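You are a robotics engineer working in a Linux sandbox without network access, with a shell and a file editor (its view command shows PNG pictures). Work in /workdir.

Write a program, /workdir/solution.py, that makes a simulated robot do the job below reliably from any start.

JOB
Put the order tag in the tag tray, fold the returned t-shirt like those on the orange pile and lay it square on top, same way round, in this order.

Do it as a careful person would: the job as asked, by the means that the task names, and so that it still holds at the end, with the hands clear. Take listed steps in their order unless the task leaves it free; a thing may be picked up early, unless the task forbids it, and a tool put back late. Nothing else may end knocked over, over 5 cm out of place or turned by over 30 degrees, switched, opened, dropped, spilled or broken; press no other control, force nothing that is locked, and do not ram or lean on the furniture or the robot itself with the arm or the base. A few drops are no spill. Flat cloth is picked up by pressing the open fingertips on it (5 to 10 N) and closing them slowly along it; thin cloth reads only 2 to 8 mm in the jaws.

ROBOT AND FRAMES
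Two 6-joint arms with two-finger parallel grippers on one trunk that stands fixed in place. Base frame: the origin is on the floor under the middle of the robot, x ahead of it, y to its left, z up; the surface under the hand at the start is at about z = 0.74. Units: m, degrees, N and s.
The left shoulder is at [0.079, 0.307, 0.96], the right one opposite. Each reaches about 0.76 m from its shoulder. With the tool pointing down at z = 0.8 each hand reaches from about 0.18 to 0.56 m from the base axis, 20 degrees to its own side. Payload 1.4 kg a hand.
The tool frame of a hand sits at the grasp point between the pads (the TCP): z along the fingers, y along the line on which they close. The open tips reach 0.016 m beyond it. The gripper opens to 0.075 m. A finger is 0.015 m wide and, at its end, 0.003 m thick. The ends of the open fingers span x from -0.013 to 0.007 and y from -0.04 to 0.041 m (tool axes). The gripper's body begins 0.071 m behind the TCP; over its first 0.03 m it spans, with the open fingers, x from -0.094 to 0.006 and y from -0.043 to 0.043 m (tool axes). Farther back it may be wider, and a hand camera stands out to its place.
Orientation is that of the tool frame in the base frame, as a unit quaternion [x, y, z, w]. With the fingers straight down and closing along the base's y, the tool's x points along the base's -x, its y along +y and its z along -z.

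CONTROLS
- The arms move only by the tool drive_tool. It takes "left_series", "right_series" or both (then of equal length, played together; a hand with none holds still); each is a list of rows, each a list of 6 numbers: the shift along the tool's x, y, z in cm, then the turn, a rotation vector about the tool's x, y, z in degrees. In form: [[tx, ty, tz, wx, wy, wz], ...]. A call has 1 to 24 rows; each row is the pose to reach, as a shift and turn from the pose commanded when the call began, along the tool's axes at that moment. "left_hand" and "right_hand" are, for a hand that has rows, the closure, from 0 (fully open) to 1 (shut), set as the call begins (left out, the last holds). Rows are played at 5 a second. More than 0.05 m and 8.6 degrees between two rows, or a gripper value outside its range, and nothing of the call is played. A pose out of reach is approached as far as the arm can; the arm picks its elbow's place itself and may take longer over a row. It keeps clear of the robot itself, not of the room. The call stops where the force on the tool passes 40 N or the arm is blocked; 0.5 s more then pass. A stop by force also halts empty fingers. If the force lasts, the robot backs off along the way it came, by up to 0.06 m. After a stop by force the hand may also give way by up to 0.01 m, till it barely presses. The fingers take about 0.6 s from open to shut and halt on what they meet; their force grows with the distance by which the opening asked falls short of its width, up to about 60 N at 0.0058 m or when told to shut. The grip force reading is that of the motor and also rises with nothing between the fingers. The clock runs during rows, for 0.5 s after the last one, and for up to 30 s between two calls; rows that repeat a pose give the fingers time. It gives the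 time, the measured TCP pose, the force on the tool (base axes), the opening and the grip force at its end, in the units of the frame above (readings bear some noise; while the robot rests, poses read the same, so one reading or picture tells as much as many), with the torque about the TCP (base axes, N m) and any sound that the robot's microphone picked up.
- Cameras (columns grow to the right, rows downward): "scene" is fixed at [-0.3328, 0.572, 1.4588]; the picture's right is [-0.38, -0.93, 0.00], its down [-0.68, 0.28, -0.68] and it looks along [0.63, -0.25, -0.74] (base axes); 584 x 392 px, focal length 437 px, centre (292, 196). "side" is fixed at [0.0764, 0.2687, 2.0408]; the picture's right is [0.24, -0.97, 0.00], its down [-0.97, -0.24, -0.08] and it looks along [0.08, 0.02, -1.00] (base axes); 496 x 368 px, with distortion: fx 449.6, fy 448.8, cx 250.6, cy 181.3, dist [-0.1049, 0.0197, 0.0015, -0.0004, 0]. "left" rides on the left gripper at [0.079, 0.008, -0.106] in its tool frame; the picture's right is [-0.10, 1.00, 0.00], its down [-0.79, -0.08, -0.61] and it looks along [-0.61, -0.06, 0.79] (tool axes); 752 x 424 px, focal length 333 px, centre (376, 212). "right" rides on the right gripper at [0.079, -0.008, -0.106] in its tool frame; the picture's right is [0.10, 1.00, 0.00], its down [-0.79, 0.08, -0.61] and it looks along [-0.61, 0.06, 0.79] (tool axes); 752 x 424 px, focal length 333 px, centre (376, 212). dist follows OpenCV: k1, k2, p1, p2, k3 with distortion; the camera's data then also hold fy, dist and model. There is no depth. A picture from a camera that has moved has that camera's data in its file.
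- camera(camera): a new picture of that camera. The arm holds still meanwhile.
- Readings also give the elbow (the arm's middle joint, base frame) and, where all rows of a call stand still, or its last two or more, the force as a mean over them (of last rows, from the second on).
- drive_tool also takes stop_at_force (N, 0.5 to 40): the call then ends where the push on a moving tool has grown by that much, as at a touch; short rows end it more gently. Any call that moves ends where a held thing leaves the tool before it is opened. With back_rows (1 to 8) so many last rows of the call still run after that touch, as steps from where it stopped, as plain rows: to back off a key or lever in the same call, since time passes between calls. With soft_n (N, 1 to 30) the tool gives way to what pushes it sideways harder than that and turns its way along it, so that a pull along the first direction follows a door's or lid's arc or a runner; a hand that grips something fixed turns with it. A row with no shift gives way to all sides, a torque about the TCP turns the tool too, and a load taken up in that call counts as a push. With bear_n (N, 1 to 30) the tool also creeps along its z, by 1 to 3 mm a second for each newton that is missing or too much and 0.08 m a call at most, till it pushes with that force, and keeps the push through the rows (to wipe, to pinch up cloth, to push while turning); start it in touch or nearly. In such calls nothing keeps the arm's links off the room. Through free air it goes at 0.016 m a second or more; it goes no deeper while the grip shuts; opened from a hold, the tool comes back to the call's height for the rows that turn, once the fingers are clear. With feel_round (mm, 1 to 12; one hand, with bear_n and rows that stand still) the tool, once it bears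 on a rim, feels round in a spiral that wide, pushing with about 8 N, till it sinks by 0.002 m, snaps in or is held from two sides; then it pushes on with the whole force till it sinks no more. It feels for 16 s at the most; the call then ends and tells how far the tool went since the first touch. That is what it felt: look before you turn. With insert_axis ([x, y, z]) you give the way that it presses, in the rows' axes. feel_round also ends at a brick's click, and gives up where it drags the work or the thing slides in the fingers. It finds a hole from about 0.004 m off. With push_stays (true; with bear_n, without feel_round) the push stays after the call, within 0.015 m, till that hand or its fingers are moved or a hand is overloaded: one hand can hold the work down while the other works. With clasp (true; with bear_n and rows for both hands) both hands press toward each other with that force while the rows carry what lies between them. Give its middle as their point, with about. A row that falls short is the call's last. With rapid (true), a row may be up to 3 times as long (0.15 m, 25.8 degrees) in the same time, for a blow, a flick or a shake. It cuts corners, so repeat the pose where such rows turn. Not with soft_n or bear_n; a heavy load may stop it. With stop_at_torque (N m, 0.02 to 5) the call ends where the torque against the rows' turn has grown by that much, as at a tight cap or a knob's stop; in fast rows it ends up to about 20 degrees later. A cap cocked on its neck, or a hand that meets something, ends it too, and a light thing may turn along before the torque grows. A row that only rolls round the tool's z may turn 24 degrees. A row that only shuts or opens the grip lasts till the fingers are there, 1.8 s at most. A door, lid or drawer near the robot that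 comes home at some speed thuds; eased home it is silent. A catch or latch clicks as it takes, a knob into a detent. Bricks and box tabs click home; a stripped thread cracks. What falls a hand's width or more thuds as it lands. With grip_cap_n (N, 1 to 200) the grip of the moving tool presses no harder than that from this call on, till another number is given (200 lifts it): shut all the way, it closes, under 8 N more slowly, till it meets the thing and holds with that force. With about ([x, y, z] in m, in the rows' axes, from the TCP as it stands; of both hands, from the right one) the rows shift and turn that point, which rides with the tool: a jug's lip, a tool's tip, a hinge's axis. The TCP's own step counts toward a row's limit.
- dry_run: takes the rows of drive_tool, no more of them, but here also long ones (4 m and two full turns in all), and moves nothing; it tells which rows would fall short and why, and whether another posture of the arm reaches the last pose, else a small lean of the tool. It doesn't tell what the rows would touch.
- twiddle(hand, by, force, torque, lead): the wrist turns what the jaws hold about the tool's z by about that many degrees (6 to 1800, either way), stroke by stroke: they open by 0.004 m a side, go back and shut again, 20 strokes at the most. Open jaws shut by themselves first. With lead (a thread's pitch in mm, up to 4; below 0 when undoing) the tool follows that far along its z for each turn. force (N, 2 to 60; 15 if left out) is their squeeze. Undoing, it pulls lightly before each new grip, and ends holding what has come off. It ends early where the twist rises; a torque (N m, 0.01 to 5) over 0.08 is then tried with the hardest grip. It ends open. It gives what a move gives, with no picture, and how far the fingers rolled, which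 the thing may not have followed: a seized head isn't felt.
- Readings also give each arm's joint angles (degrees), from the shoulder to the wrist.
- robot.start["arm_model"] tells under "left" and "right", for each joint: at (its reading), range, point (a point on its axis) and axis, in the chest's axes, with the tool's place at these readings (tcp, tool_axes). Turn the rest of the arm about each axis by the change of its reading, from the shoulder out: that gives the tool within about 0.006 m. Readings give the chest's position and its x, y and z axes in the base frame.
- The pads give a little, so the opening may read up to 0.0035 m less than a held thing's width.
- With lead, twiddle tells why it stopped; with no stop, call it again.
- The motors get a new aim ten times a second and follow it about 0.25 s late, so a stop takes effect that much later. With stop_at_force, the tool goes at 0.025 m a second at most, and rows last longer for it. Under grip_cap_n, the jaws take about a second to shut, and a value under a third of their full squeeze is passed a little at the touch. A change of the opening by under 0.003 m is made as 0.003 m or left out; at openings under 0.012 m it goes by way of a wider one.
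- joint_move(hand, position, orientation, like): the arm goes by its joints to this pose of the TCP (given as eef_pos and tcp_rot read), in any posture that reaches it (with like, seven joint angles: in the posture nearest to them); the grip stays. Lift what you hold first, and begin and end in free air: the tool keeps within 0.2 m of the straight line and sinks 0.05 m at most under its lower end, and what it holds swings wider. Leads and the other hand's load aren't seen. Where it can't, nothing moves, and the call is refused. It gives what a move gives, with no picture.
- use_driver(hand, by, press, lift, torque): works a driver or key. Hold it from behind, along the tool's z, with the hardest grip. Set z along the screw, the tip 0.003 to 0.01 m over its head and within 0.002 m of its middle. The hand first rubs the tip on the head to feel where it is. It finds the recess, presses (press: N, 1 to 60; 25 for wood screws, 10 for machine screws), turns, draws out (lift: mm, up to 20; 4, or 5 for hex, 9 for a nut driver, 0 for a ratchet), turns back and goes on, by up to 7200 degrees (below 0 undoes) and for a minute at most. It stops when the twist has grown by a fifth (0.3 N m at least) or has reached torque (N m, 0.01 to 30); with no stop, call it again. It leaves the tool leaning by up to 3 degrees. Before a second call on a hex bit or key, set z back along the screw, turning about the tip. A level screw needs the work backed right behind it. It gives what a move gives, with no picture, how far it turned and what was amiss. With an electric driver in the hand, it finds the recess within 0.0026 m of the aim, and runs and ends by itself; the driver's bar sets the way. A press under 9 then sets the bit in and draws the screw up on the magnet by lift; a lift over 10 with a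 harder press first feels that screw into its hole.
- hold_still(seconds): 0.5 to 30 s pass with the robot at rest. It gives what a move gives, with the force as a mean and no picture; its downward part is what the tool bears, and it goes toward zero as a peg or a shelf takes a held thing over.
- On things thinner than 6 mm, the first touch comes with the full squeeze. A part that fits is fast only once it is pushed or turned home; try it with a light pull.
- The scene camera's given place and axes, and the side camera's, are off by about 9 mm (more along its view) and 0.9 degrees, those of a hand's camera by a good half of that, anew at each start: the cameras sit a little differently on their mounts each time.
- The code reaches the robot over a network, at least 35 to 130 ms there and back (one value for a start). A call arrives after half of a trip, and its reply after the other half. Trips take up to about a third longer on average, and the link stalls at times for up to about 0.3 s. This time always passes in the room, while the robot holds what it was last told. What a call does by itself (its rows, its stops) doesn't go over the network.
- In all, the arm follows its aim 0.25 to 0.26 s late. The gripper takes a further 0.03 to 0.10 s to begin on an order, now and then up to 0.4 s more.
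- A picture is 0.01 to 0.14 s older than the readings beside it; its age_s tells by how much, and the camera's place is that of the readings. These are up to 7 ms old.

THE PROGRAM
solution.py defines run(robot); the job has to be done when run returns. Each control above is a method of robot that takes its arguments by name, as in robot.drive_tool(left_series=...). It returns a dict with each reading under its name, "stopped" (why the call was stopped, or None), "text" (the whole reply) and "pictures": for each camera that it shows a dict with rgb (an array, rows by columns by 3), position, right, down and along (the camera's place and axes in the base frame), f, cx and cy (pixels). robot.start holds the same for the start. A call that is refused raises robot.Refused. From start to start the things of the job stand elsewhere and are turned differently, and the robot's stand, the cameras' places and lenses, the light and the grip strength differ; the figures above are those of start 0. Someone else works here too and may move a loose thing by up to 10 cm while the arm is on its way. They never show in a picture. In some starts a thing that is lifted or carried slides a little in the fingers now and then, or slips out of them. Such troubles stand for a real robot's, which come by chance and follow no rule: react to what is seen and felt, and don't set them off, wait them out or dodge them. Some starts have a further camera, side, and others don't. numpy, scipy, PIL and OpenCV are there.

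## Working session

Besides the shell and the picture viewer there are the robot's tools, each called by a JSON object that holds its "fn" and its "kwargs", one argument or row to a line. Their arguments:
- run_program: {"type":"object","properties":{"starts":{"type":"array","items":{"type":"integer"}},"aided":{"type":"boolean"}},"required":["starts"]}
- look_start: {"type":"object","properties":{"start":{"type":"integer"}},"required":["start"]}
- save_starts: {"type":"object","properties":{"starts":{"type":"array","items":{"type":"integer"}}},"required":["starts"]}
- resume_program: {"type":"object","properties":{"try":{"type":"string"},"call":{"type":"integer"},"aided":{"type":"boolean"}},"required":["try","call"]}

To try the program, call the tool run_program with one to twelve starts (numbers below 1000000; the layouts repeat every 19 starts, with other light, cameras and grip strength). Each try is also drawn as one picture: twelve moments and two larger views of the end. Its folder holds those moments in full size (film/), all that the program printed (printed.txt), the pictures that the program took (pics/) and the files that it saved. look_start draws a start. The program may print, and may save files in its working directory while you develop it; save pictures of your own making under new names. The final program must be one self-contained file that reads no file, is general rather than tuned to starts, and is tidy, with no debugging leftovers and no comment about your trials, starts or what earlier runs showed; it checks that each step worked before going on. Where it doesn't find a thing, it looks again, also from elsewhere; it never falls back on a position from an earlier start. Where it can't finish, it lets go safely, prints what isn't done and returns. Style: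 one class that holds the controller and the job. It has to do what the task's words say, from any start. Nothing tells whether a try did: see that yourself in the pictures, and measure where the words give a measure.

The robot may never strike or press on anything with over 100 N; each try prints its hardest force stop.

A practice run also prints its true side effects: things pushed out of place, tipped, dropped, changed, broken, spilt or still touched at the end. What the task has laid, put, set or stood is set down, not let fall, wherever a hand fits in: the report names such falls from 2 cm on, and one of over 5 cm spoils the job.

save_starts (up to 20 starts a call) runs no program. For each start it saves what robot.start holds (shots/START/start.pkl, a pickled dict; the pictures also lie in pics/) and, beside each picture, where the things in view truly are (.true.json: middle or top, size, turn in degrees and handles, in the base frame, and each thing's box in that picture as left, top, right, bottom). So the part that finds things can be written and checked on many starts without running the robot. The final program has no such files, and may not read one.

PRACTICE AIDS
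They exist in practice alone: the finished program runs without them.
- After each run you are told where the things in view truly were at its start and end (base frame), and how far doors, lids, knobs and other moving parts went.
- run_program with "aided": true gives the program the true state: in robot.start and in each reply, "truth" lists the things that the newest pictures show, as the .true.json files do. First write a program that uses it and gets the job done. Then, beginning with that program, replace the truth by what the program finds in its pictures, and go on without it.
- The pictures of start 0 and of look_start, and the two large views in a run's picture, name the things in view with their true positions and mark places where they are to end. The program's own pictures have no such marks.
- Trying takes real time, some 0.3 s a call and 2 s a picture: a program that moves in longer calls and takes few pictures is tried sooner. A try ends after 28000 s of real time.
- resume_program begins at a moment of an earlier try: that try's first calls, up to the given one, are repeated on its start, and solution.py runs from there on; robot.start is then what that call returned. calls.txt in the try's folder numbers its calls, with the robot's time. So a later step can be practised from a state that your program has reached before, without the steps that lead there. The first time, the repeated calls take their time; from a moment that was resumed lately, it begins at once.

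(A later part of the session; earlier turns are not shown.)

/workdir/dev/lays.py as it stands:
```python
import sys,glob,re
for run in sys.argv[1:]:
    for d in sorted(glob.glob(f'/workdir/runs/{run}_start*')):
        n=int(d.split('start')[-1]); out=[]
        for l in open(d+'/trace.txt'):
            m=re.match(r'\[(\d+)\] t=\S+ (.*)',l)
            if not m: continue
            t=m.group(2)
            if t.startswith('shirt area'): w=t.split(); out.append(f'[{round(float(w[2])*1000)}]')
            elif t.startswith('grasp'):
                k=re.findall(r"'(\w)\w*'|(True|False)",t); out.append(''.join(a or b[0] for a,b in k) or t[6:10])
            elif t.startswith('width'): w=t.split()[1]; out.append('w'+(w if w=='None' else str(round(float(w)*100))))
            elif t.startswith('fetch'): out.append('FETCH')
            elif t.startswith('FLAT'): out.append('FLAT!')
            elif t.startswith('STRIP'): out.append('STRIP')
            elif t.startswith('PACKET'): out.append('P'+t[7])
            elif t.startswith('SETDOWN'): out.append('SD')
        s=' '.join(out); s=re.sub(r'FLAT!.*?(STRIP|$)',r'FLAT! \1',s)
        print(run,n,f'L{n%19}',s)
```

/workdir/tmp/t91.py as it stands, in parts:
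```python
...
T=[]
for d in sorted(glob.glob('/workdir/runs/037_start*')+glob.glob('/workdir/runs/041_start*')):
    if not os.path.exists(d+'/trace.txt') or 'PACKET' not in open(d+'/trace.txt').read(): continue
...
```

{"fn": "run_program", "kwargs": {
  "starts": [95,96,103,104,105,106,107,108,109,110,111,112],
  "aided": true
}}

```text
start 95: the program ran to its end; ended at 1682 s after 1148 calls; force stops 0; side effects: none; picture: runs/042_start95/film.png
truly, at the start (base frame, m): order tag middle [0.008, 0.515, 0.749], turned 1.0 degrees; tray top [0.163, 0.573, 0.744], turned -45.0 degrees; returned t-shirt middle [0.397, 0.339, 0.762], its own corners (two of the hem, then the upper outer ends) [[0.373, 0.289, 0.743], [0.397, 0.346, 0.742], [0.462, 0.311, 0.741], [0.291, 0.401, 0.742]], the middle of its top edge [0.411, 0.395, 0.742], 22% lying open; tag tray middle [0.163, 0.573, 0.757], turned -45.0 degrees; folded orange t-shirt middle [0.654, 0.029, 0.792], turned -69.0 degrees; folded orange t-shirt middle [0.657, 0.024, 0.771], turned -67.0 degrees; folded orange t-shirt middle [0.659, 0.033, 0.75], turned -70.0 degrees
truly, at the end (base frame, m): order tag middle [0.165, 0.577, 0.753], turned -21.0 degrees; tray top [0.163, 0.573, 0.744], turned -45.0 degrees; returned t-shirt middle [0.643, 0.03, 0.817], its own corners (two of the hem, then the upper outer ends) [[0.71, 0.077, 0.812], [0.737, -0.004, 0.81], [0.649, -0.003, 0.807], [0.64, 0.052, 0.821]], the middle of its top edge [0.751, 0.07, 0.804], 27% lying open; tag tray middle [0.163, 0.573, 0.757], turned -45.0 degrees

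start 96: the program ran to its end; ended at 1289 s after 825 calls; force stops 0; side effects: rn tray was pushed out of place; picture: runs/042_start96/film.png
truly, at the start (base frame, m): order tag middle [0.455, -0.061, 0.749], turned 67.0 degrees; tray top [0.6, -0.139, 0.744], turned 154.0 degrees; returned t-shirt middle [0.317, -0.415, 0.762], its own corners (two of the hem, then the upper outer ends) [[0.265, -0.396, 0.743], [0.324, -0.414, 0.742], [0.297, -0.482, 0.741], [0.367, -0.303, 0.742]], the middle of its top edge [0.374, -0.423, 0.742], 22% lying open; folded orange t-shirt middle [0.177, -0.623, 0.792], turned -102.0 degrees; folded orange t-shirt middle [0.175, -0.633, 0.771], turned -101.0 degrees; folded orange t-shirt middle [0.182, -0.628, 0.75], turned -104.0 degrees
truly, at the end (base frame, m): order tag middle [0.447, -0.659, 0.753], turned 17.0 degrees; tray top [0.458, -0.661, 0.744], turned 154.0 degrees; returned t-shirt middle [0.476, -0.235, 0.749], its own corners (two of the hem, then the upper outer ends) [[0.389, -0.474, 0.742], [0.623, -0.356, 0.742], [0.645, -0.119, 0.743], [0.28, -0.193, 0.741]], the middle of its top edge [0.458, -0.105, 0.742], 77% lying open; folded orange t-shirt middle [0.177, -0.623, 0.792], turned -102.0 degrees; folded orange t-shirt middle [0.175, -0.633, 0.771], turned -101.0 degrees; folded orange t-shirt middle [0.182, -0.628, 0.75], turned -104.0 degrees; tag tray middle [0.458, -0.661, 0.757], turned 154.0 degrees

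start 103: the program ran to its end; ended at 1445 s after 989 calls; force stops 0; side effects: rn tray was pushed out of place; picture: runs/042_start103/film.png
truly, at the start (base frame, m): order tag middle [0.288, 0.207, 0.749], turned -154.0 degrees; tray top [0.456, 0.311, 0.744], turned -175.0 degrees; returned t-shirt middle [0.469, 0.04, 0.762], its own corners (two of the hem, then the upper outer ends) [[0.422, 0.011, 0.743], [0.472, 0.046, 0.742], [0.509, -0.017, 0.741], [0.411, 0.149, 0.742]], the middle of its top edge [0.51, 0.081, 0.742], 22% lying open; tag tray middle [0.456, 0.311, 0.757], turned -175.0 degrees; folded orange t-shirt middle [0.457, -0.297, 0.792], turned -120.0 degrees; folded orange t-shirt middle [0.454, -0.301, 0.771], turned -119.0 degrees; folded orange t-shirt middle [0.462, -0.299, 0.75], turned -122.0 degrees
truly, at the end (base frame, m): order tag middle [0.48, 0.472, 0.753], turned -90.0 degrees; tray top [0.476, 0.472, 0.744], turned -174.0 degrees; returned t-shirt middle [0.413, 0.013, 0.751], its own corners (two of the hem, then the upper outer ends) [[0.569, 0.048, 0.742], [0.463, -0.142, 0.742], [0.495, -0.078, 0.745], [0.347, 0.263, 0.741]], the middle of its top edge [0.494, 0.052, 0.747], 45% lying open; folded orange t-shirt middle [0.457, -0.297, 0.792], turned -120.0 degrees; tag tray middle [0.476, 0.472, 0.757], turned -174.0 degrees; folded orange t-shirt middle [0.454, -0.301, 0.771], turned -119.0 degrees; folded orange t-shirt middle [0.462, -0.299, 0.75], turned -122.0 degrees

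start 104: the program ran to its end; ended at 752 s after 515 calls; force stops 0; side effects: none; picture: runs/042_start104/film.png
truly, at the start (base frame, m): order tag middle [0.377, 0.306, 0.749], turned -157.0 degrees; tray top [0.57, 0.24, 0.744], turned -90.0 degrees; returned t-shirt middle [0.564, -0.151, 0.762], its own corners (two of the hem, then the upper outer ends) [[0.509, -0.155, 0.743], [0.57, -0.147, 0.742], [0.573, -0.22, 0.741], [0.563, -0.028, 0.742]], the middle of its top edge [0.619, -0.134, 0.742], 22% lying open; tag tray middle [0.57, 0.24, 0.757], turned -90.0 degrees
truly, at the end (base frame, m): order tag middle [0.556, 0.245, 0.753], turned -171.0 degrees; tray top [0.571, 0.24, 0.744], turned -91.0 degrees; returned t-shirt middle [0.511, -0.425, 0.816], its own corners (two of the hem, then the upper outer ends) [[0.563, -0.336, 0.81], [0.568, -0.386, 0.815], [0.549, -0.46, 0.815], [0.477, -0.381, 0.812]], the middle of its top edge [0.617, -0.371, 0.803], 27% lying open; folded orange t-shirt middle [0.516, -0.426, 0.792], turned -63.0 degrees; folded orange t-shirt middle [0.522, -0.447, 0.771], turned -63.0 degrees; folded orange t-shirt middle [0.524, -0.444, 0.75], turned -63.0 degrees

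start 105: the program ran to its end; ended at 1312 s after 853 calls; force stops 0; side effects: rn tray was pushed out of place; picture: runs/042_start105/film.png
truly, at the start (base frame, m): order tag middle [0.348, 0.186, 0.749], turned 33.0 degrees; tray top [0.52, 0.34, 0.744], turned -90.0 degrees; returned t-shirt middle [0.501, 0.033, 0.762], its own corners (two of the hem, then the upper outer ends) [[0.448, 0.017, 0.743], [0.506, 0.038, 0.742], [0.524, -0.033, 0.741], [0.475, 0.153, 0.742]], the middle of its top edge [0.552, 0.061, 0.742], 22% lying open; tag tray middle [0.52, 0.34, 0.757], turned -90.0 degrees; folded orange t-shirt middle [0.549, -0.314, 0.792], turned -63.0 degrees; folded orange t-shirt middle [0.555, -0.323, 0.771], turned -62.0 degrees
truly, at the end (base frame, m): order tag middle [0.524, 0.437, 0.753], turned 95.0 degrees; tray top [0.517, 0.437, 0.744], turned -90.0 degrees; returned t-shirt middle [0.541, 0.042, 0.746], its own corners (two of the hem, then the upper outer ends) [[0.734, 0.173, 0.748], [0.522, 0.255, 0.741], [0.319, 0.034, 0.749], [0.65, -0.14, 0.753]], the middle of its top edge [0.479, -0.138, 0.742], 83% lying open; tag tray middle [0.517, 0.437, 0.757], turned -90.0 degrees; folded orange t-shirt middle [0.548, -0.313, 0.792], turned -64.0 degrees; folded orange t-shirt middle [0.555, -0.323, 0.771], turned -62.0 degrees

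start 106: the program ran to its end; ended at 1931 s after 1351 calls; force stops 1, the hardest at 40 N; side effects: rn tray was pushed out of place; picture: runs/042_start106/film.png
truly, at the start (base frame, m): order tag middle [0.348, -0.02, 0.749], turned -177.0 degrees; tray top [0.52, 0.14, 0.744], turned -90.0 degrees; returned t-shirt middle [0.444, -0.234, 0.762], its own corners (two of the hem, then the upper outer ends) [[0.389, -0.239, 0.743], [0.45, -0.23, 0.742], [0.453, -0.304, 0.741], [0.443, -0.111, 0.742]], the middle of its top edge [0.499, -0.217, 0.742], 22% lying open; tag tray middle [0.52, 0.14, 0.757], turned -90.0 degrees
truly, at the end (base frame, m): order tag middle [0.523, 0.29, 0.753], turned -169.0 degrees; tray top [0.521, 0.292, 0.744], turned -90.0 degrees; returned t-shirt middle [0.498, -0.605, 0.816], its own corners (two of the hem, then the upper outer ends) [[0.601, -0.585, 0.813], [0.578, -0.648, 0.817], [0.52, -0.63, 0.821], [0.477, -0.567, 0.807]], the middle of its top edge [0.605, -0.632, 0.804], 29% lying open; tag tray middle [0.521, 0.292, 0.757], turned -90.0 degrees; folded orange t-shirt middle [0.504, -0.612, 0.792], turned -111.0 degrees; folded orange t-shirt middle [0.516, -0.625, 0.771], turned -111.0 degrees; folded orange t-shirt middle [0.516, -0.625, 0.75], turned -111.0 degrees

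start 107: the program ran to its end; ended at 891 s after 622 calls; force stops 2, the hardest at 48 N; side effects: none; picture: runs/042_start107/film.png
truly, at the start (base frame, m): order tag middle [0.343, 0.293, 0.749], turned 46.0 degrees; tray top [0.52, 0.24, 0.744], turned -90.0 degrees; returned t-shirt middle [0.477, -0.071, 0.762], its own corners (two of the hem, then the upper outer ends) [[0.43, -0.101, 0.743], [0.48, -0.065, 0.742], [0.518, -0.128, 0.741], [0.418, 0.037, 0.742]], the middle of its top edge [0.518, -0.03, 0.742], 22% lying open; tag tray middle [0.52, 0.24, 0.757], turned -90.0 degrees
truly, at the end (base frame, m): order tag middle [0.524, 0.241, 0.753], turned 82.0 degrees; tray top [0.521, 0.242, 0.744], turned -90.0 degrees; returned t-shirt middle [0.533, -0.48, 0.817], its own corners (two of the hem, then the upper outer ends) [[0.64, -0.479, 0.811], [0.609, -0.518, 0.811], [0.514, -0.501, 0.812], [0.526, -0.428, 0.826]], the middle of its top edge [0.627, -0.546, 0.804], 26% lying open; folded orange t-shirt middle [0.552, -0.47, 0.792], turned -115.0 degrees; folded orange t-shirt middle [0.555, -0.48, 0.771], turned -115.0 degrees; ear plug box middle [0.38, 0.773, 0.783], turned -88.0 degrees; folded orange t-shirt middle [0.549, -0.473, 0.75], turned -113.0 degrees

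start 108: the program ran to its end; ended at 1906 s after 1351 calls; force stops 2, the hardest at 49 N; side effects: rn pile was pushed out of place; rn tray was pushed out of place; rn pile is still touched; picture: runs/042_start108/film.png
truly, at the start (base frame, m): order tag middle [0.33, 0.279, 0.749], turned -76.0 degrees; tray top [0.52, 0.24, 0.744], turned -90.0 degrees; returned t-shirt middle [0.403, -0.171, 0.762], its own corners (two of the hem, then the upper outer ends) [[0.35, -0.188, 0.743], [0.408, -0.166, 0.742], [0.427, -0.237, 0.741], [0.376, -0.052, 0.742]], the middle of its top edge [0.453, -0.143, 0.742], 22% lying open; tag tray middle [0.52, 0.24, 0.757], turned -90.0 degrees
truly, at the end (base frame, m): order tag middle [0.525, 0.401, 0.753], turned -97.0 degrees; tray top [0.52, 0.4, 0.744], turned -90.0 degrees; returned t-shirt middle [0.608, -0.003, 0.755], its own corners (two of the hem, then the upper outer ends) [[0.663, 0.039, 0.749], [0.662, -0.015, 0.753], [0.595, -0.083, 0.742], [0.58, 0.077, 0.758]], the middle of its top edge [0.733, 0.008, 0.755], 31% lying open; folded orange t-shirt middle [0.4, -0.255, 0.788], turned -98.0 degrees; folded orange t-shirt middle [0.416, -0.272, 0.771], turned -96.0 degrees; folded orange t-shirt middle [0.417, -0.271, 0.75], turned -97.0 degrees; tag tray middle [0.52, 0.4, 0.757], turned -90.0 degrees

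start 109: the program ran to its end; ended at 1387 s after 916 calls; force stops 0; side effects: rn tray was pushed out of place; picture: runs/042_start109/film.png
truly, at the start (base frame, m): order tag middle [0.307, 0.264, 0.749], turned -46.0 degrees; tray top [0.52, 0.24, 0.744], turned -90.0 degrees; returned t-shirt middle [0.52, -0.15, 0.762], its own corners (two of the hem, then the upper outer ends) [[0.465, -0.158, 0.743], [0.525, -0.146, 0.742], [0.533, -0.219, 0.741], [0.51, -0.027, 0.741]], the middle of its top edge [0.574, -0.13, 0.742], 22% lying open; tag tray middle [0.52, 0.24, 0.757], turned -90.0 degrees
truly, at the end (base frame, m): order tag middle [0.525, 0.407, 0.753], turned -93.0 degrees; tray top [0.523, 0.406, 0.744], turned -90.0 degrees; returned t-shirt middle [0.433, 0.012, 0.749], its own corners (two of the hem, then the upper outer ends) [[0.645, 0.114, 0.744], [0.661, -0.088, 0.742], [0.338, -0.089, 0.751], [0.312, 0.142, 0.775]], the middle of its top edge [0.25, -0.011, 0.744], 77% lying open; folded orange t-shirt middle [0.431, -0.463, 0.792], turned -66.0 degrees; folded orange t-shirt middle [0.437, -0.473, 0.771], turned -65.0 degrees; folded orange t-shirt middle [0.44, -0.463, 0.75], turned -68.0 degrees; tag tray middle [0.523, 0.406, 0.757], turned -90.0 degrees

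start 110: the program ran to its end; ended at 1528 s after 1037 calls; force stops 0; side effects: rn pile was pushed out of place; rn tray was pushed out of place; picture: runs/042_start110/film.png
truly, at the start (base frame, m): order tag middle [0.422, 0.035, 0.749], turned 90.0 degrees; tray top [0.47, 0.19, 0.744], turned -90.0 degrees; returned t-shirt middle [0.434, -0.149, 0.762], its own corners (two of the hem, then the upper outer ends) [[0.396, -0.189, 0.743], [0.436, -0.142, 0.742], [0.487, -0.195, 0.741], [0.352, -0.058, 0.742]], the middle of its top edge [0.464, -0.1, 0.742], 22% lying open; ear plug box middle [0.33, 0.723, 0.783], turned -88.0 degrees; ear plug box middle [0.42, 0.723, 0.783], turned -88.0 degrees; tag tray middle [0.47, 0.19, 0.757], turned -90.0 degrees; gauze box middle [0.51, 0.723, 0.787], turned -88.0 degrees; candle bulb box middle [0.42, 0.809, 0.788], turned -90.0 degrees
truly, at the end (base frame, m): order tag middle [0.479, 0.358, 0.753], turned 76.0 degrees; tray top [0.473, 0.358, 0.744], turned -89.0 degrees; returned t-shirt middle [0.363, 0.057, 0.75], its own corners (two of the hem, then the upper outer ends) [[0.386, -0.132, 0.756], [0.378, -0.135, 0.742], [0.44, 0.096, 0.751], [0.371, 0.111, 0.781]], the middle of its top edge [0.271, 0.228, 0.756], 62% lying open; folded orange t-shirt middle [0.418, -0.612, 0.792], turned -84.0 degrees; folded orange t-shirt middle [0.426, -0.616, 0.771], turned -83.0 degrees; folded orange t-shirt middle [0.433, -0.618, 0.75], turned -85.0 degrees; tag tray middle [0.473, 0.358, 0.757], turned -89.0 degrees

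start 111: the program ran to its end; ended at 1800 s after 1178 calls; force stops 2, the hardest at 43 N; side effects: rn tray was pushed out of place; picture: runs/042_start111/film.png
truly, at the start (base frame, m): order tag middle [0.368, 0.208, 0.749], turned 31.0 degrees; tray top [0.52, 0.24, 0.744], turned -90.0 degrees; returned t-shirt middle [0.528, -0.106, 0.762], its own corners (two of the hem, then the upper outer ends) [[0.482, -0.136, 0.743], [0.531, -0.1, 0.742], [0.57, -0.162, 0.741], [0.468, 0.001, 0.742]], the middle of its top edge [0.568, -0.064, 0.742], 22% lying open; tag tray middle [0.52, 0.24, 0.757], turned -90.0 degrees; folded orange t-shirt middle [0.461, -0.491, 0.792], turned -69.0 degrees
truly, at the end (base frame, m): order tag middle [0.527, 0.398, 0.753], turned 82.0 degrees; tray top [0.523, 0.399, 0.744], turned -90.0 degrees; returned t-shirt middle [0.485, 0.019, 0.746], its own corners (two of the hem, then the upper outer ends) [[0.269, -0.097, 0.761], [0.488, -0.24, 0.751], [0.702, -0.024, 0.743], [0.412, 0.231, 0.761]], the middle of its top edge [0.595, 0.169, 0.742], 86% lying open; folded orange t-shirt middle [0.445, -0.494, 0.792], turned -87.0 degrees; folded orange t-shirt middle [0.461, -0.507, 0.771], turned -86.0 degrees; folded orange t-shirt middle [0.465, -0.502, 0.75], turned -88.0 degrees; tag tray middle [0.523, 0.399, 0.757], turned -90.0 degrees; ear plug box middle [0.38, 0.773, 0.783], turned -88.0 degrees

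start 112: the program ran to its end; ended at 1461 s after 997 calls; force stops 0; side effects: rn tray was pushed out of place; picture: runs/042_start112/film.png
truly, at the start (base frame, m): order tag middle [0.266, 0.247, 0.749], turned 110.0 degrees; tray top [0.399, 0.319, 0.744], turned -87.0 degrees; returned t-shirt middle [0.462, -0.024, 0.762], its own corners (two of the hem, then the upper outer ends) [[0.416, -0.055, 0.743], [0.464, -0.017, 0.742], [0.505, -0.079, 0.741], [0.398, 0.082, 0.742]], the middle of its top edge [0.5, 0.019, 0.742], 22% lying open; tag tray middle [0.399, 0.319, 0.757], turned -87.0 degrees
truly, at the end (base frame, m): order tag middle [0.419, 0.439, 0.753], turned 94.0 degrees; tray top [0.408, 0.438, 0.744], turned -87.0 degrees; returned t-shirt middle [0.587, 0.017, 0.757], its own corners (two of the hem, then the upper outer ends) [[0.665, 0.028, 0.752], [0.66, -0.027, 0.748], [0.524, -0.026, 0.764], [0.594, 0.019, 0.745]], the middle of its top edge [0.708, -0.001, 0.742], 26% lying open; tag tray middle [0.408, 0.438, 0.757], turned -87.0 degrees; folded orange t-shirt middle [0.509, -0.346, 0.792], turned -111.0 degrees; folded orange t-shirt middle [0.508, -0.354, 0.771], turned -110.0 degrees; folded orange t-shirt middle [0.515, -0.348, 0.75], turned -113.0 degrees
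```

```bash
cd /workdir; cp -r src src_v13; python dev/lays.py 042; for s in 95 96 103 104 105 106 107 108 109 110 111 112; do echo == $s; grep -E "JUDGE|INSPECT|PACKET|FAILED|STOP|SLID" runs/042_start$s/trace.txt | cut -c1-230; done
```

```text
042 103 L8 [32] any w22 [102] hhT w29 [115] shF w37 [113] hhF w29 [120] ssF w42 [112] hhT w28 [139] FLAT! STRIP SD [64] any w43 [66] hsT w39 [130] hhT w31 [134] ssF w42 [134] hhT w30 [140] FLAT! STRIP [45] PF SD [45] any w36 [68]
042 104 L9 [32] any w25 [71] hhF w38 [106] ssF w43 [81] hhT w30 [141] FLAT! STRIP [41] PT
042 105 L10 [32] any wNone SD [40] any w41 [82] hhT w29 [128] shF w36 [134] hhT w25 [107] ssF w26 [124] hhT w30 [145] FLAT! STRIP [46] PF SD [47] any w19 [54] any w37 [104] ssF w28 [120] shT w33 [136] hhT w27 [116] ssF w46 [115] hhT w30 [143] FLAT! STRIP SD [68] any w44 [67] hhT w22 [117] shF w32 [129]
042 106 L11 [32] any w22 [65] any w41 [87] hhT w30 [144] FLAT! STRIP [43] PT SD [44] [39] any w30 [67] hhF w30 [70] any w39 [88] hhT w31 [129] ssF w40 [138] hhT w30 [144] FLAT! STRIP [45] PF SD [45] any w17 [54] any w28 [71] hhT w17 [105] shF w27 [95] hhF w30 [122] hhT w31 [142] FLAT! STRIP [42] PT
042 107 L12 [33] any w42 [104] shF w36 [136] hhT w30 [138] ssF w49 [118] hhT w30 [142] FLAT! STRIP [38] PT
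042 108 L13 [34] any w23 [85] hhT w26 [67] hhT w26 [77] ssF w36 [117] hhT w30 [140] FLAT! STRIP [41] PT SD [37] [37] any w34 [65] hhT w41 [120] ssF w29 [116] hhT w30 [142] FLAT! STRIP [46] PT SD [36] [36] any w37 [75] hhT w42 [121] ssF w29 [114] hhT w31 [137] FLAT! STRIP [46] PT
042 109 L14 [34] any w29 [76] hsF w37 [132] hhF w25 [103] hhT w35 [117] ssF w41 [128] shF w34 [138] hhT w22 [89] ssF w32 [125] hhT w29 [143] FLAT! STRIP [75] PF [75] PF [38] PF SD [38] any w22 [61] any w45 [78] shF w46 [114] hhT w30 [143] FLAT! STRIP [77] PF [42] PF SD [42] any w17 SD [53] any w28 [71] hhT w33 [120]
042 110 L15 [34] any w33 [91] shF w34 [98] shT w34 [142] hhT w26 [127] ssF w47 [120] hhT w30 [140] FLAT! STRIP [43] PF SD [43] any w17 [57] any w32 [101] ssF w33 [126] hhT w28 [137] ssF w44 [148] hhT w30 [148] FLAT! STRIP [70] PF [42] PT SD [43] [43] any w39 [61] any w38 [70] hhT w22 [82] ssF w35 [97]
042 111 L16 [33] any w22 [63] any w38 [73] shF w32 [123] hhF w29 [127] shF w37 [135] hhT w28 [120] ssF w42 [142] hhT w31 [145] FLAT! STRIP [43] PT SD [38] [38] any w26 [60] any w47 [84] hhT w36 [125] ssF w37 [97] hhT w29 [145] FLAT! STRIP [71] PF [40] PT SD [34] [33] None FETCH [52] any w42 [94] shT w36 [133]
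042 112 L17 [32] any w17 [58] any w38 [105] shF w36 [140] hhT w29 [132] ssF w44 [142] hhT w30 [142] FLAT! STRIP [44] PF SD [45] any w17 [57] any w29 [69] hhT w25 [131] ssF w36 [143] hhT w30 [146] FLAT! STRIP [72] PF [73] PF [72] PF [40] PF SD [39] any w16 [48] any w25 [60] any w43 [79] shF w28 [100] hhT w29 [144] FLAT! STRIP [38] PF SD [39]
042 95 L0 [31] [31] None FETCH [41] None FETCH [38] any w30 [56] any w38 [94] shT w25 [93] hhT w25 [111] ssF w39 [122] hhT w28 [135] FLAT! STRIP [74] PF [38] PF SD [39] any w25 [65] any w42 [90] hsT w37 [130] ssF w40 [102] hhT w29 [138] FLAT! STRIP [37] PT
042 96 L1 [32] None FETCH [45] any w36 [104] hsT w36 [117] any w36 [119] hsT w34 [120] ssF w40 [108] hhT w31 [141] FLAT! STRIP [77] PF [77] PF [43] PF SD [43] any w18 [57] any w29 [63] any w51 [56] any w47 [75] hhT w32 [122] shT w37 [122] any w33 [119] shF w37 [137] shT w27 [117]
== 95
[208] t=278/452 SLID True [ 1.000e-03  6.000e-03 -9.273e+00]
[670] t=956/2865 PACKET False [  0.507   0.193 -22.177   0.397   0.184] out 0.009 sun None
[695] t=995/2987 PACKET False [  0.599   0.157 -20.509   0.199   0.186] out 0.011 sun None
[695] t=995/2987 FAILED RuntimeError('the t-shirt is not folded neatly')
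[992] t=1464/4475 PACKET True [  0.65    0.153 -16.526   0.211   0.175] out 0.011 sun [-0.028 -0.008 -0.874]
[1032] t=1504/4543 SLID True [-3.000e-03 -7.000e-03  4.917e+00]
[1061] t=1549/4684 INSPECT True [-0.036 -0.01  -0.454]
[1061] t=1549/4684 JUDGE corners [[-109, -91], [100, -95], [95, 81], [-93, 90]] neck [104, -18] own [[69, 6], [61, -79], [-20, -40], [-4, 13]] z [10, 8, 5, 19, 2] top 0.037
[1142] t=1675/4880 SLID True [0.002 0.006 1.062]
[1146] t=1678/4883 JUDGE corners [[-108, -91], [101, -96], [97, 80], [-91, 91]] neck [105, -18] own [[71, 6], [61, -79], [-18, -41], [-3, 12]] z [10, 8, 5, 19, 2] top 0.037
== 96
[464] t=703/2558 PACKET False [ 0.489 -0.184 23.424  0.41   0.185] out 0.009 sun None
[489] t=739/2667 PACKET False [ 0.486 -0.184 22.944  0.409  0.184] out 0.01 sun None
[515] t=781/2790 PACKET False [ 0.621 -0.126 23.188  0.224  0.191] out 0.021 sun None
[515] t=781/2790 FAILED RuntimeError('the t-shirt is not folded neatly')
[825] t=1288/4853 FAILED n.py", line 2181, in logged
== 103
[458] t=654/2416 FAILED RuntimeError('a side of the t-shirt is not folded in')
[668] t=965/3480 FAILED RuntimeError('the t-shirt is not folded neatly')
[933] t=1372/4854 PACKET False [ 0.623  0.059 -2.952  0.226  0.2  ] out 0.019 sun [-0.02  -0.015 -2.244]
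[933] t=1372/4854 FAILED RuntimeError('the t-shirt is not folded neatly')
[989] t=1445/5042 FAILED n.py", line 2181, in logged
== 104
[341] t=524/1725 PACKET True [6.570e-01 3.000e-03 9.582e+00 2.220e-01 1.810e-01] out 0.014 sun [-0.022 -0.009 -0.42 ]
[381] t=564/1802 SLID True [-0.     0.008  1.916]
[413] t=607/1955 INSPECT True [-2.500e-02 -2.000e-03  2.018e+00]
[413] t=607/1955 JUDGE corners [[-101, 81], [-101, -73], [105, -77], [105, 89]] neck [114, 7] own [[81, 63], [64, 16], [13, -41], [-14, 62]] z [8, 13, 13, 10, 1] top 0.04
[493] t=725/2202 SLID True [-0.006  0.013  2.829]
[497] t=728/2207 JUDGE corners [[-102, 77], [-101, -77], [106, -81], [107, 85]] neck [115, 3] own [[83, 59], [64, 12], [14, -45], [-14, 58]] z [8, 13, 13, 10, 1] top 0.04
== 105
[423] t=650/2263 PACKET False [0.638 0.019 6.971 0.248 0.189] out 0.013 sun [-0.013 -0.009 -5.483]
[423] t=650/2263 FAILED RuntimeError('the t-shirt is not folded neatly')
[738] t=1136/3765 FAILED RuntimeError('the t-shirt is not folded neatly')
[853] t=1311/4341 FAILED n.py", line 2181, in logged
== 106
[299] t=431/1433 PACKET True [0.621 0.004 2.932 0.234 0.182] out 0.008 sun [-0.01  -0.006 -1.414]
[362] t=496/1555 SLID True [-1.0e-02 -2.0e-03 -6.8e+00]
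[394] t=541/1721 INSPECT False [-0.003  0.     2.784]
[394] t=541/1721 JUDGE corners [[-84, 92], [-84, -80], [156, -70], [130, 102]] neck [133, -3] own [[67, 42], [57, -20], [101, -51], [53, 35]] z [9, 11, 1, 9, -30] top 0.03
[394] t=541/1721 FAILED RuntimeError('the t-shirt does not lie square on the pile')
[491] t=663/2123 STOP stopped in row 2 (right hand): the force on the tool passed its limit at 40 N (the readings are from after the stop); the commanded pose is now the measured one
[547] t=742/2210 SLID True [ 1.0000e-03 -0.0000e+00  1.0159e+01]
[840] t=1193/3777 PACKET False [0.632 0.006 0.152 0.249 0.182] out 0.008 sun [-0.022  0.     1.636]
[840] t=1193/3777 FAILED RuntimeError('the t-shirt is not folded neatly')
[1122] t=1629/5197 PACKET True [0.606 0.005 2.343 0.213 0.195] out 0.008 sun [-0.033 -0.005  2.28 ]
[1189] t=1698/5284 SLID True [-9.000e-03 -2.000e-03 -5.129e+00]
[1221] t=1744/5382 INSPECT True [-0.043 -0.005  3.367]
[1221] t=1744/5382 JUDGE corners [[-111, 89], [-97, -73], [100, -94], [88, 100]] neck [100, 18] own [[80, 62], [81, -5], [22, -11], [-42, 33]] z [11, 15, 19, 6, 2] top 0.036
[1346] t=1925/5605 SLID True [-5.000e-03  2.000e-03  6.565e+00]
[1350] t=1929/5607 JUDGE corners [[-100, -73], [100, -96], [90, 99], [-110, 89]] neck [101, 18] own [[81, 60], [82, -7], [21, -11], [-41, 32]] z [11, 15, 19, 5, 2] top 0.036
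[1351] t=1930/5608 FAILED olution.py", line 805, in look_for
== 107
[359] t=540/1789 PACKET True [ 5.890e-01 -2.000e-03 -3.795e+00  2.180e-01  1.740e-01] out 0.01 sun [-0.031 -0.007 -0.794]
[430] t=613/1927 STOP stopped in row 3 (right hand): the force on the tool passed its limit at 48 N (the readings are from after the stop); the commanded pose is now the measured one
[436] t=622/1938 SLID True [-0.003  0.014 -2.076]
[467] t=667/2087 INSPECT True [-0.042 -0.017 -6.057]
[467] t=667/2087 JUDGE corners [[-110, -80], [84, -115], [105, 39], [-100, 74]] neck [97, -34] own [[83, 32], [71, -17], [-24, -40], [-42, 32]] z [9, 9, 10, 24, 2] top 0.043
[556] t=799/2333 STOP stopped in row 10 (right hand): the force on the tool passed its limit at 40 N (the readings are from after the stop); the commanded pose is now the measured one
[600] t=862/2418 SLID True [-6.000e-03 -3.000e-03  3.995e+00]
[604] t=866/2422 JUDGE corners [[-109, -86], [87, -116], [107, 36], [-100, 69]] neck [100, -37] own [[84, 29], [72, -19], [-21, -44], [-41, 27]] z [9, 9, 10, 24, 2] top 0.042
== 108
[361] t=532/1869 PACKET True [0.627 0.01  3.114 0.228 0.185] out 0.009 sun [-6.000e-03  1.000e-02  8.618e+00]
[422] t=593/1977 STOP stopped in row 2 (right hand): the force on the tool passed its limit at 40 N (the readings are from after the stop); the commanded pose is now the measured one
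[441] t=619/2007 SLID True [-2.00e-03  1.00e-03 -6.15e+00]
[473] t=670/2206 INSPECT False [-0.003  0.005  1.239]
[473] t=670/2206 JUDGE corners [[-85, -77], [159, -62], [134, 94], [-88, 89]] neck [136, -11] own [[65, 22], [67, -30], [45, -39], [68, 60]] z [7, 10, 9, 13, -24] top 0.033
[473] t=670/2206 FAILED RuntimeError('the t-shirt does not lie square on the pile')
[553] t=766/2500 STOP stopped in row 4 (right hand): the force on the tool passed its limit at 49 N (the readings are from after the stop); the commanded pose is now the measured one
[609] t=850/2580 SLID True [-0.013  0.001  0.624]
[831] t=1195/3702 PACKET True [0.63  0.005 1.871 0.244 0.186] out 0.016 sun [-0.016 -0.01  -3.191]
[891] t=1258/3788 SLID True [-5.000e-03  8.000e-03 -6.025e+00]
[924] t=1307/3928 INSPECT False [-0.011 -0.006  0.648]
[924] t=1307/3928 JUDGE corners [[-105, 87], [-104, -86], [135, -79], [111, 107]] neck [124, 2] own [[50, 51], [54, -18], [54, 26], [41, 63]] z [18, 10, 7, 9, -18] top 0.035
[924] t=1307/3928 FAILED RuntimeError('the t-shirt does not lie square on the pile')
[1059] t=1482/4289 SLID True [-1.000e-03 -6.000e-03  1.744e+00]
[1310] t=1864/5330 PACKET True [ 0.629 -0.011  5.098  0.225  0.211] out 0.019 sun None
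[1351] t=1906/5373 FAILED ~^^^^^^^^^^^^^^^^^^^^^^^^^^^^^^^^^^^^
    s.say('pile to',g); r=super().slide_pile(g,*a); s.say('SLID',r,s.places['pile']-g); s.state('slid')
== 109
[490] t=756/3039 PACKET False [ 0.446  0.016 -2.52   0.421  0.173] out 0.017 sun None
[516] t=794/3159 PACKET False [ 0.446  0.017 -2.597  0.42   0.174] out 0.018 sun None
[541] t=830/3264 PACKET False [ 0.589  0.02  -2.155  0.199  0.186] out 0.009 sun [-0.016 -0.019 -7.64 ]
[541] t=830/3264 FAILED RuntimeError('the t-shirt is not folded neatly')
[773] t=1168/4440 PACKET False [ 0.438  0.034 -1.895  0.421  0.183] out 0.005 sun None
[798] t=1207/4560 PACKET False [ 0.605  0.021 -1.652  0.214  0.187] out 0.029 sun [ 1.000e-03 -5.000e-03  1.843e+00]
[798] t=1207/4560 FAILED RuntimeError('the t-shirt is not folded neatly')
[916] t=1387/5153 FAILED n.py", line 2181, in logged
== 110
[387] t=591/2168 PACKET False [0.623 0.011 1.393 0.234 0.18 ] out 0.019 sun [-0.024 -0.006  0.452]
[387] t=591/2168 FAILED RuntimeError('the t-shirt is not folded neatly')
[685] t=1035/3673 PACKET False [0.451 0.006 1.485 0.423 0.162] out 0.006 sun None
[710] t=1077/3809 PACKET True [0.644 0.011 2.695 0.241 0.173] out 0.015 sun [-2.000e-03 -1.500e-02 -5.047e+00]
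[764] t=1133/3900 SLID True [-0.008 -0.002  0.439]
[796] t=1179/4031 INSPECT False [ 0.009 -0.013 -2.479]
[796] t=1179/4031 JUDGE corners [[-108, 82], [-102, -78], [145, -64], [149, 77]] neck [130, -5] own [[22, 19], [37, -9], [93, -2], [123, 33]] z [8, 10, 7, -8, -28] top 0.033
[796] t=1179/4031 FAILED RuntimeError('the t-shirt does not lie square on the pile')
[889] t=1303/4361 SLID True [0.    0.016 3.532]
[1037] t=1527/5105 FAILED n.py", line 2181, in logged
== 111
[452] t=731/2643 PACKET True [ 0.625 -0.006  1.193  0.241  0.176] out 0.011 sun [-0.022  0.003 -2.413]
[496] t=778/2727 SLID True [-1.000e-03  8.000e-03  4.182e+00]
[528] t=831/2905 INSPECT False [-0.014  0.005 -0.089]
[528] t=831/2905 JUDGE corners [[-104, 88], [-96, -78], [132, -71], [127, 89]] neck [122, 2] own [[59, 25], [56, -16], [18, -44], [26, 52]] z [15, 9, 9, 9, -14] top 0.034
[528] t=831/2905 FAILED RuntimeError('the t-shirt does not lie square on the pile')
[604] t=932/3120 SLID True [-9.000e-03  2.000e-03  8.136e+00]
[861] t=1346/4438 PACKET False [ 0.476  0.013 -1.957  0.387  0.166] out 0.042 sun None
[886] t=1392/4564 PACKET True [0.621 0.013 0.739 0.225 0.179] out 0.014 sun [-0.013  0.006  0.581]
[925] t=1435/4629 STOP stopped in row 1 (right hand): the force on the tool passed its limit at 43 N (the readings are from after the stop); the commanded pose is now the measured one
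[945] t=1467/4658 SLID True [ 3.000e-03 -5.000e-03 -7.176e+00]
[977] t=1514/4766 INSPECT False [-0.011  0.011  2.714]
[977] t=1514/4766 JUDGE corners [[-94, -80], [150, -29], [124, 101], [-96, 89]] neck [125, 14] own [[68, 30], [59, -27], [18, -8], [10, 68]] z [11, 13, 7, 14, -17] top 0.037
[977] t=1514/4766 FAILED RuntimeError('the t-shirt does not lie square on the pile')
[1074] t=1637/5041 STOP stopped in row 2 (right hand): the force on the tool passed its limit at 40 N (the readings are from after the stop); the commanded pose is now the measured one
[1080] t=1643/5047 SLID True [-7.000e-03 -3.000e-03  9.561e+00]
[1178] t=1799/5371 FAILED n.py", line 2181, in logged
== 112
[389] t=555/1968 PACKET False [0.625 0.012 3.969 0.229 0.189] out 0.023 sun [-0.014 -0.014 -3.292]
[389] t=555/1968 FAILED RuntimeError('the t-shirt is not folded neatly')
[641] t=934/3418 PACKET False [0.452 0.003 1.711 0.417 0.168] out 0.009 sun None
[667] t=971/3499 PACKET False [0.452 0.004 1.936 0.422 0.169] out 0.006 sun None
[693] t=1010/3588 PACKET False [0.45  0.005 1.808 0.424 0.168] out 0.006 sun None
[718] t=1056/3746 PACKET False [0.623 0.009 0.958 0.221 0.178] out 0.012 sun None
[718] t=1056/3746 FAILED RuntimeError('the t-shirt is not folded neatly')
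[975] t=1438/5062 PACKET False [ 0.615  0.012 -3.784  0.211  0.179] out 0.02 sun None
[975] t=1438/5062 FAILED RuntimeError('the t-shirt is not folded neatly')
[997] t=1460/5078 FAILED n.py", line 2181, in logged
```

```bash
cd /workdir/dev && sed -i "s#glob.glob('/workdir/runs/037_start\*')+glob.glob('/workdir/runs/041_start\*')#glob.glob('/workdir/runs/'+sys.argv[1]+'_start*')#; s#d\[-2:\]} #d[-3:]} #" ../tmp/t91.py && OMP_NUM_THREADS=1 python ../tmp/t91.py 042
```

```text
0 42_start103 933 F box [226. 202.] collar 18 rest [17. 21. 21.] sun [-14. -26.] read [-18. -18.  -4.] [[-105, -97], [123, -102], [103, 49], [-110, 75]]
1 42_start104 341 T box [221. 181.] collar 18 rest [3. 3. 5.] sun [-14.  -5.] read [-17. -11.   0.] [[-107, 68], [-106, -97], [102, -89], [101, 64]]
2 42_start105 423 F box [249. 189.] collar 16 rest [12. 14. 15.] sun [ -6. -16.] read [-10.  -9.  -7.] [[-107, 94], [-118, -83], [121, -71], [113, 69]]
3 42_start106 299 T box [234. 182.] collar 9 rest [ 4.  8. 10.] sun [-2. -9.] read [-8. -6. -2.] [[-114, 89], [-108, -87], [116, -91], [103, 79]]
4 42_start106 840 F box [250. 182.] collar 12 rest [2. 2. 3.] sun [-15.  -1.] read [-20.   0.   2.] [[-121, 83], [-118, -90], [119, -81], [124, 72]]
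5 42_start106 1122 T box [213. 194.] collar 12 rest [4. 4. 5.] sun [-29.  -2.] read [-29.  -6.   2.] [[-107, 87], [-100, -79], [108, -84], [107, 83]]
6 42_start107 359 T box [218. 174.] collar 15 rest [4. 5. 8.] sun [-33.  -5.] read [-27.  -7.  -2.] [[-104, -79], [106, -85], [105, 52], [-108, 78]]
7 42_start108 361 T box [228. 185.] collar 12 rest [2. 3. 4.] sun [1. 7.] read [-6. 12. 14.] [[-115, 91], [-117, -82], [108, -64], [86, 89]]
8 42_start108 831 T box [244. 186.] collar 21 rest [ 3.  6. 11.] sun [-11. -14.] read [-14.  -8.  -3.] [[-121, 89], [-120, -87], [119, -74], [103, 94]]
9 42_start108 1310 T box [225. 211.] collar 22 rest [3. 5. 9.] sun [-14.  -3.] read None [[-103, 103], [-116, -63], [104, -79], [92, 88]]
10 42_start109 541 F box [199. 186.] collar 11 rest [6. 7. 9.] sun [-11. -18.] read [-12. -15.  -7.] [[-96, -77], [97, -81], [95, 101], [-88, 100]]
11 42_start109 798 F box [214. 187.] collar 29 rest [20. 29. 32.] sun [  7. -13.] read [-1. -4.  3.] [[-94, -79], [123, -74], [101, 92], [-102, 98]]
12 42_start110 387 F box [233. 180.] collar 25 rest [7. 9. 9.] sun [-15.  -8.] read [-20.  -2.   0.] [[-100, 90], [-100, -82], [131, -69], [123, 77]]
13 42_start110 710 T box [241. 173.] collar 20 rest [4. 5. 9.] sun [  5. -17.] read [  0. -15.  -5.] [[-105, 89], [-111, -72], [134, -64], [102, 80]]
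14 42_start111 452 T box [241. 176.] collar 13 rest [3. 4. 6.] sun [-15.   1.] read [-20.   3.  -2.] [[-112, 90], [-118, -71], [119, -74], [124, 82]]
15 42_start111 886 T box [225. 179.] collar 16 rest [4. 6. 7.] sun [-4.  5.] read [-11.   5.  -0.] [[-104, 90], [-102, -81], [118, -46], [120, 80]]
16 42_start112 389 F box [229. 189.] collar 26 rest [11. 20. 23.] sun [ -9. -19.] read [-11. -12.  -4.] [[-121, 88], [-123, -83], [109, -76], [75, 75]]
17 42_start112 718 F box [221. 178.] collar 14 rest [3. 3. 4.] sun None read [10.  3. 11.] [[-122, 90], [-128, -78], [76, -85], [93, 70]]
18 42_start112 975 F box [210. 179.] collar 23 rest [ 5. 10. 16.] sun None read None [[-113, -79], [63, -84], [111, 75], [-106, 87]]
19 042_start95 695 F box [199. 186.] collar 14 rest [ 8.  9. 10.] sun [-66.   8.] read [-70.   7.   4.] [[-105, -88], [84, -94], [83, 76], [-107, 97]]
20 042_start95 992 T box [213. 173.] collar 10 rest [13. 14. 14.] sun [-16.  -1.] read [-25.  -5.   0.] [[-104, -98], [91, -87], [94, 72], [-102, 89]]
21 042_start96 515 F box [224. 191.] collar 27 rest [ 5. 12. 16.] sun None read None [[-107, 94], [-118, -95], [111, -93], [115, 42]]
```

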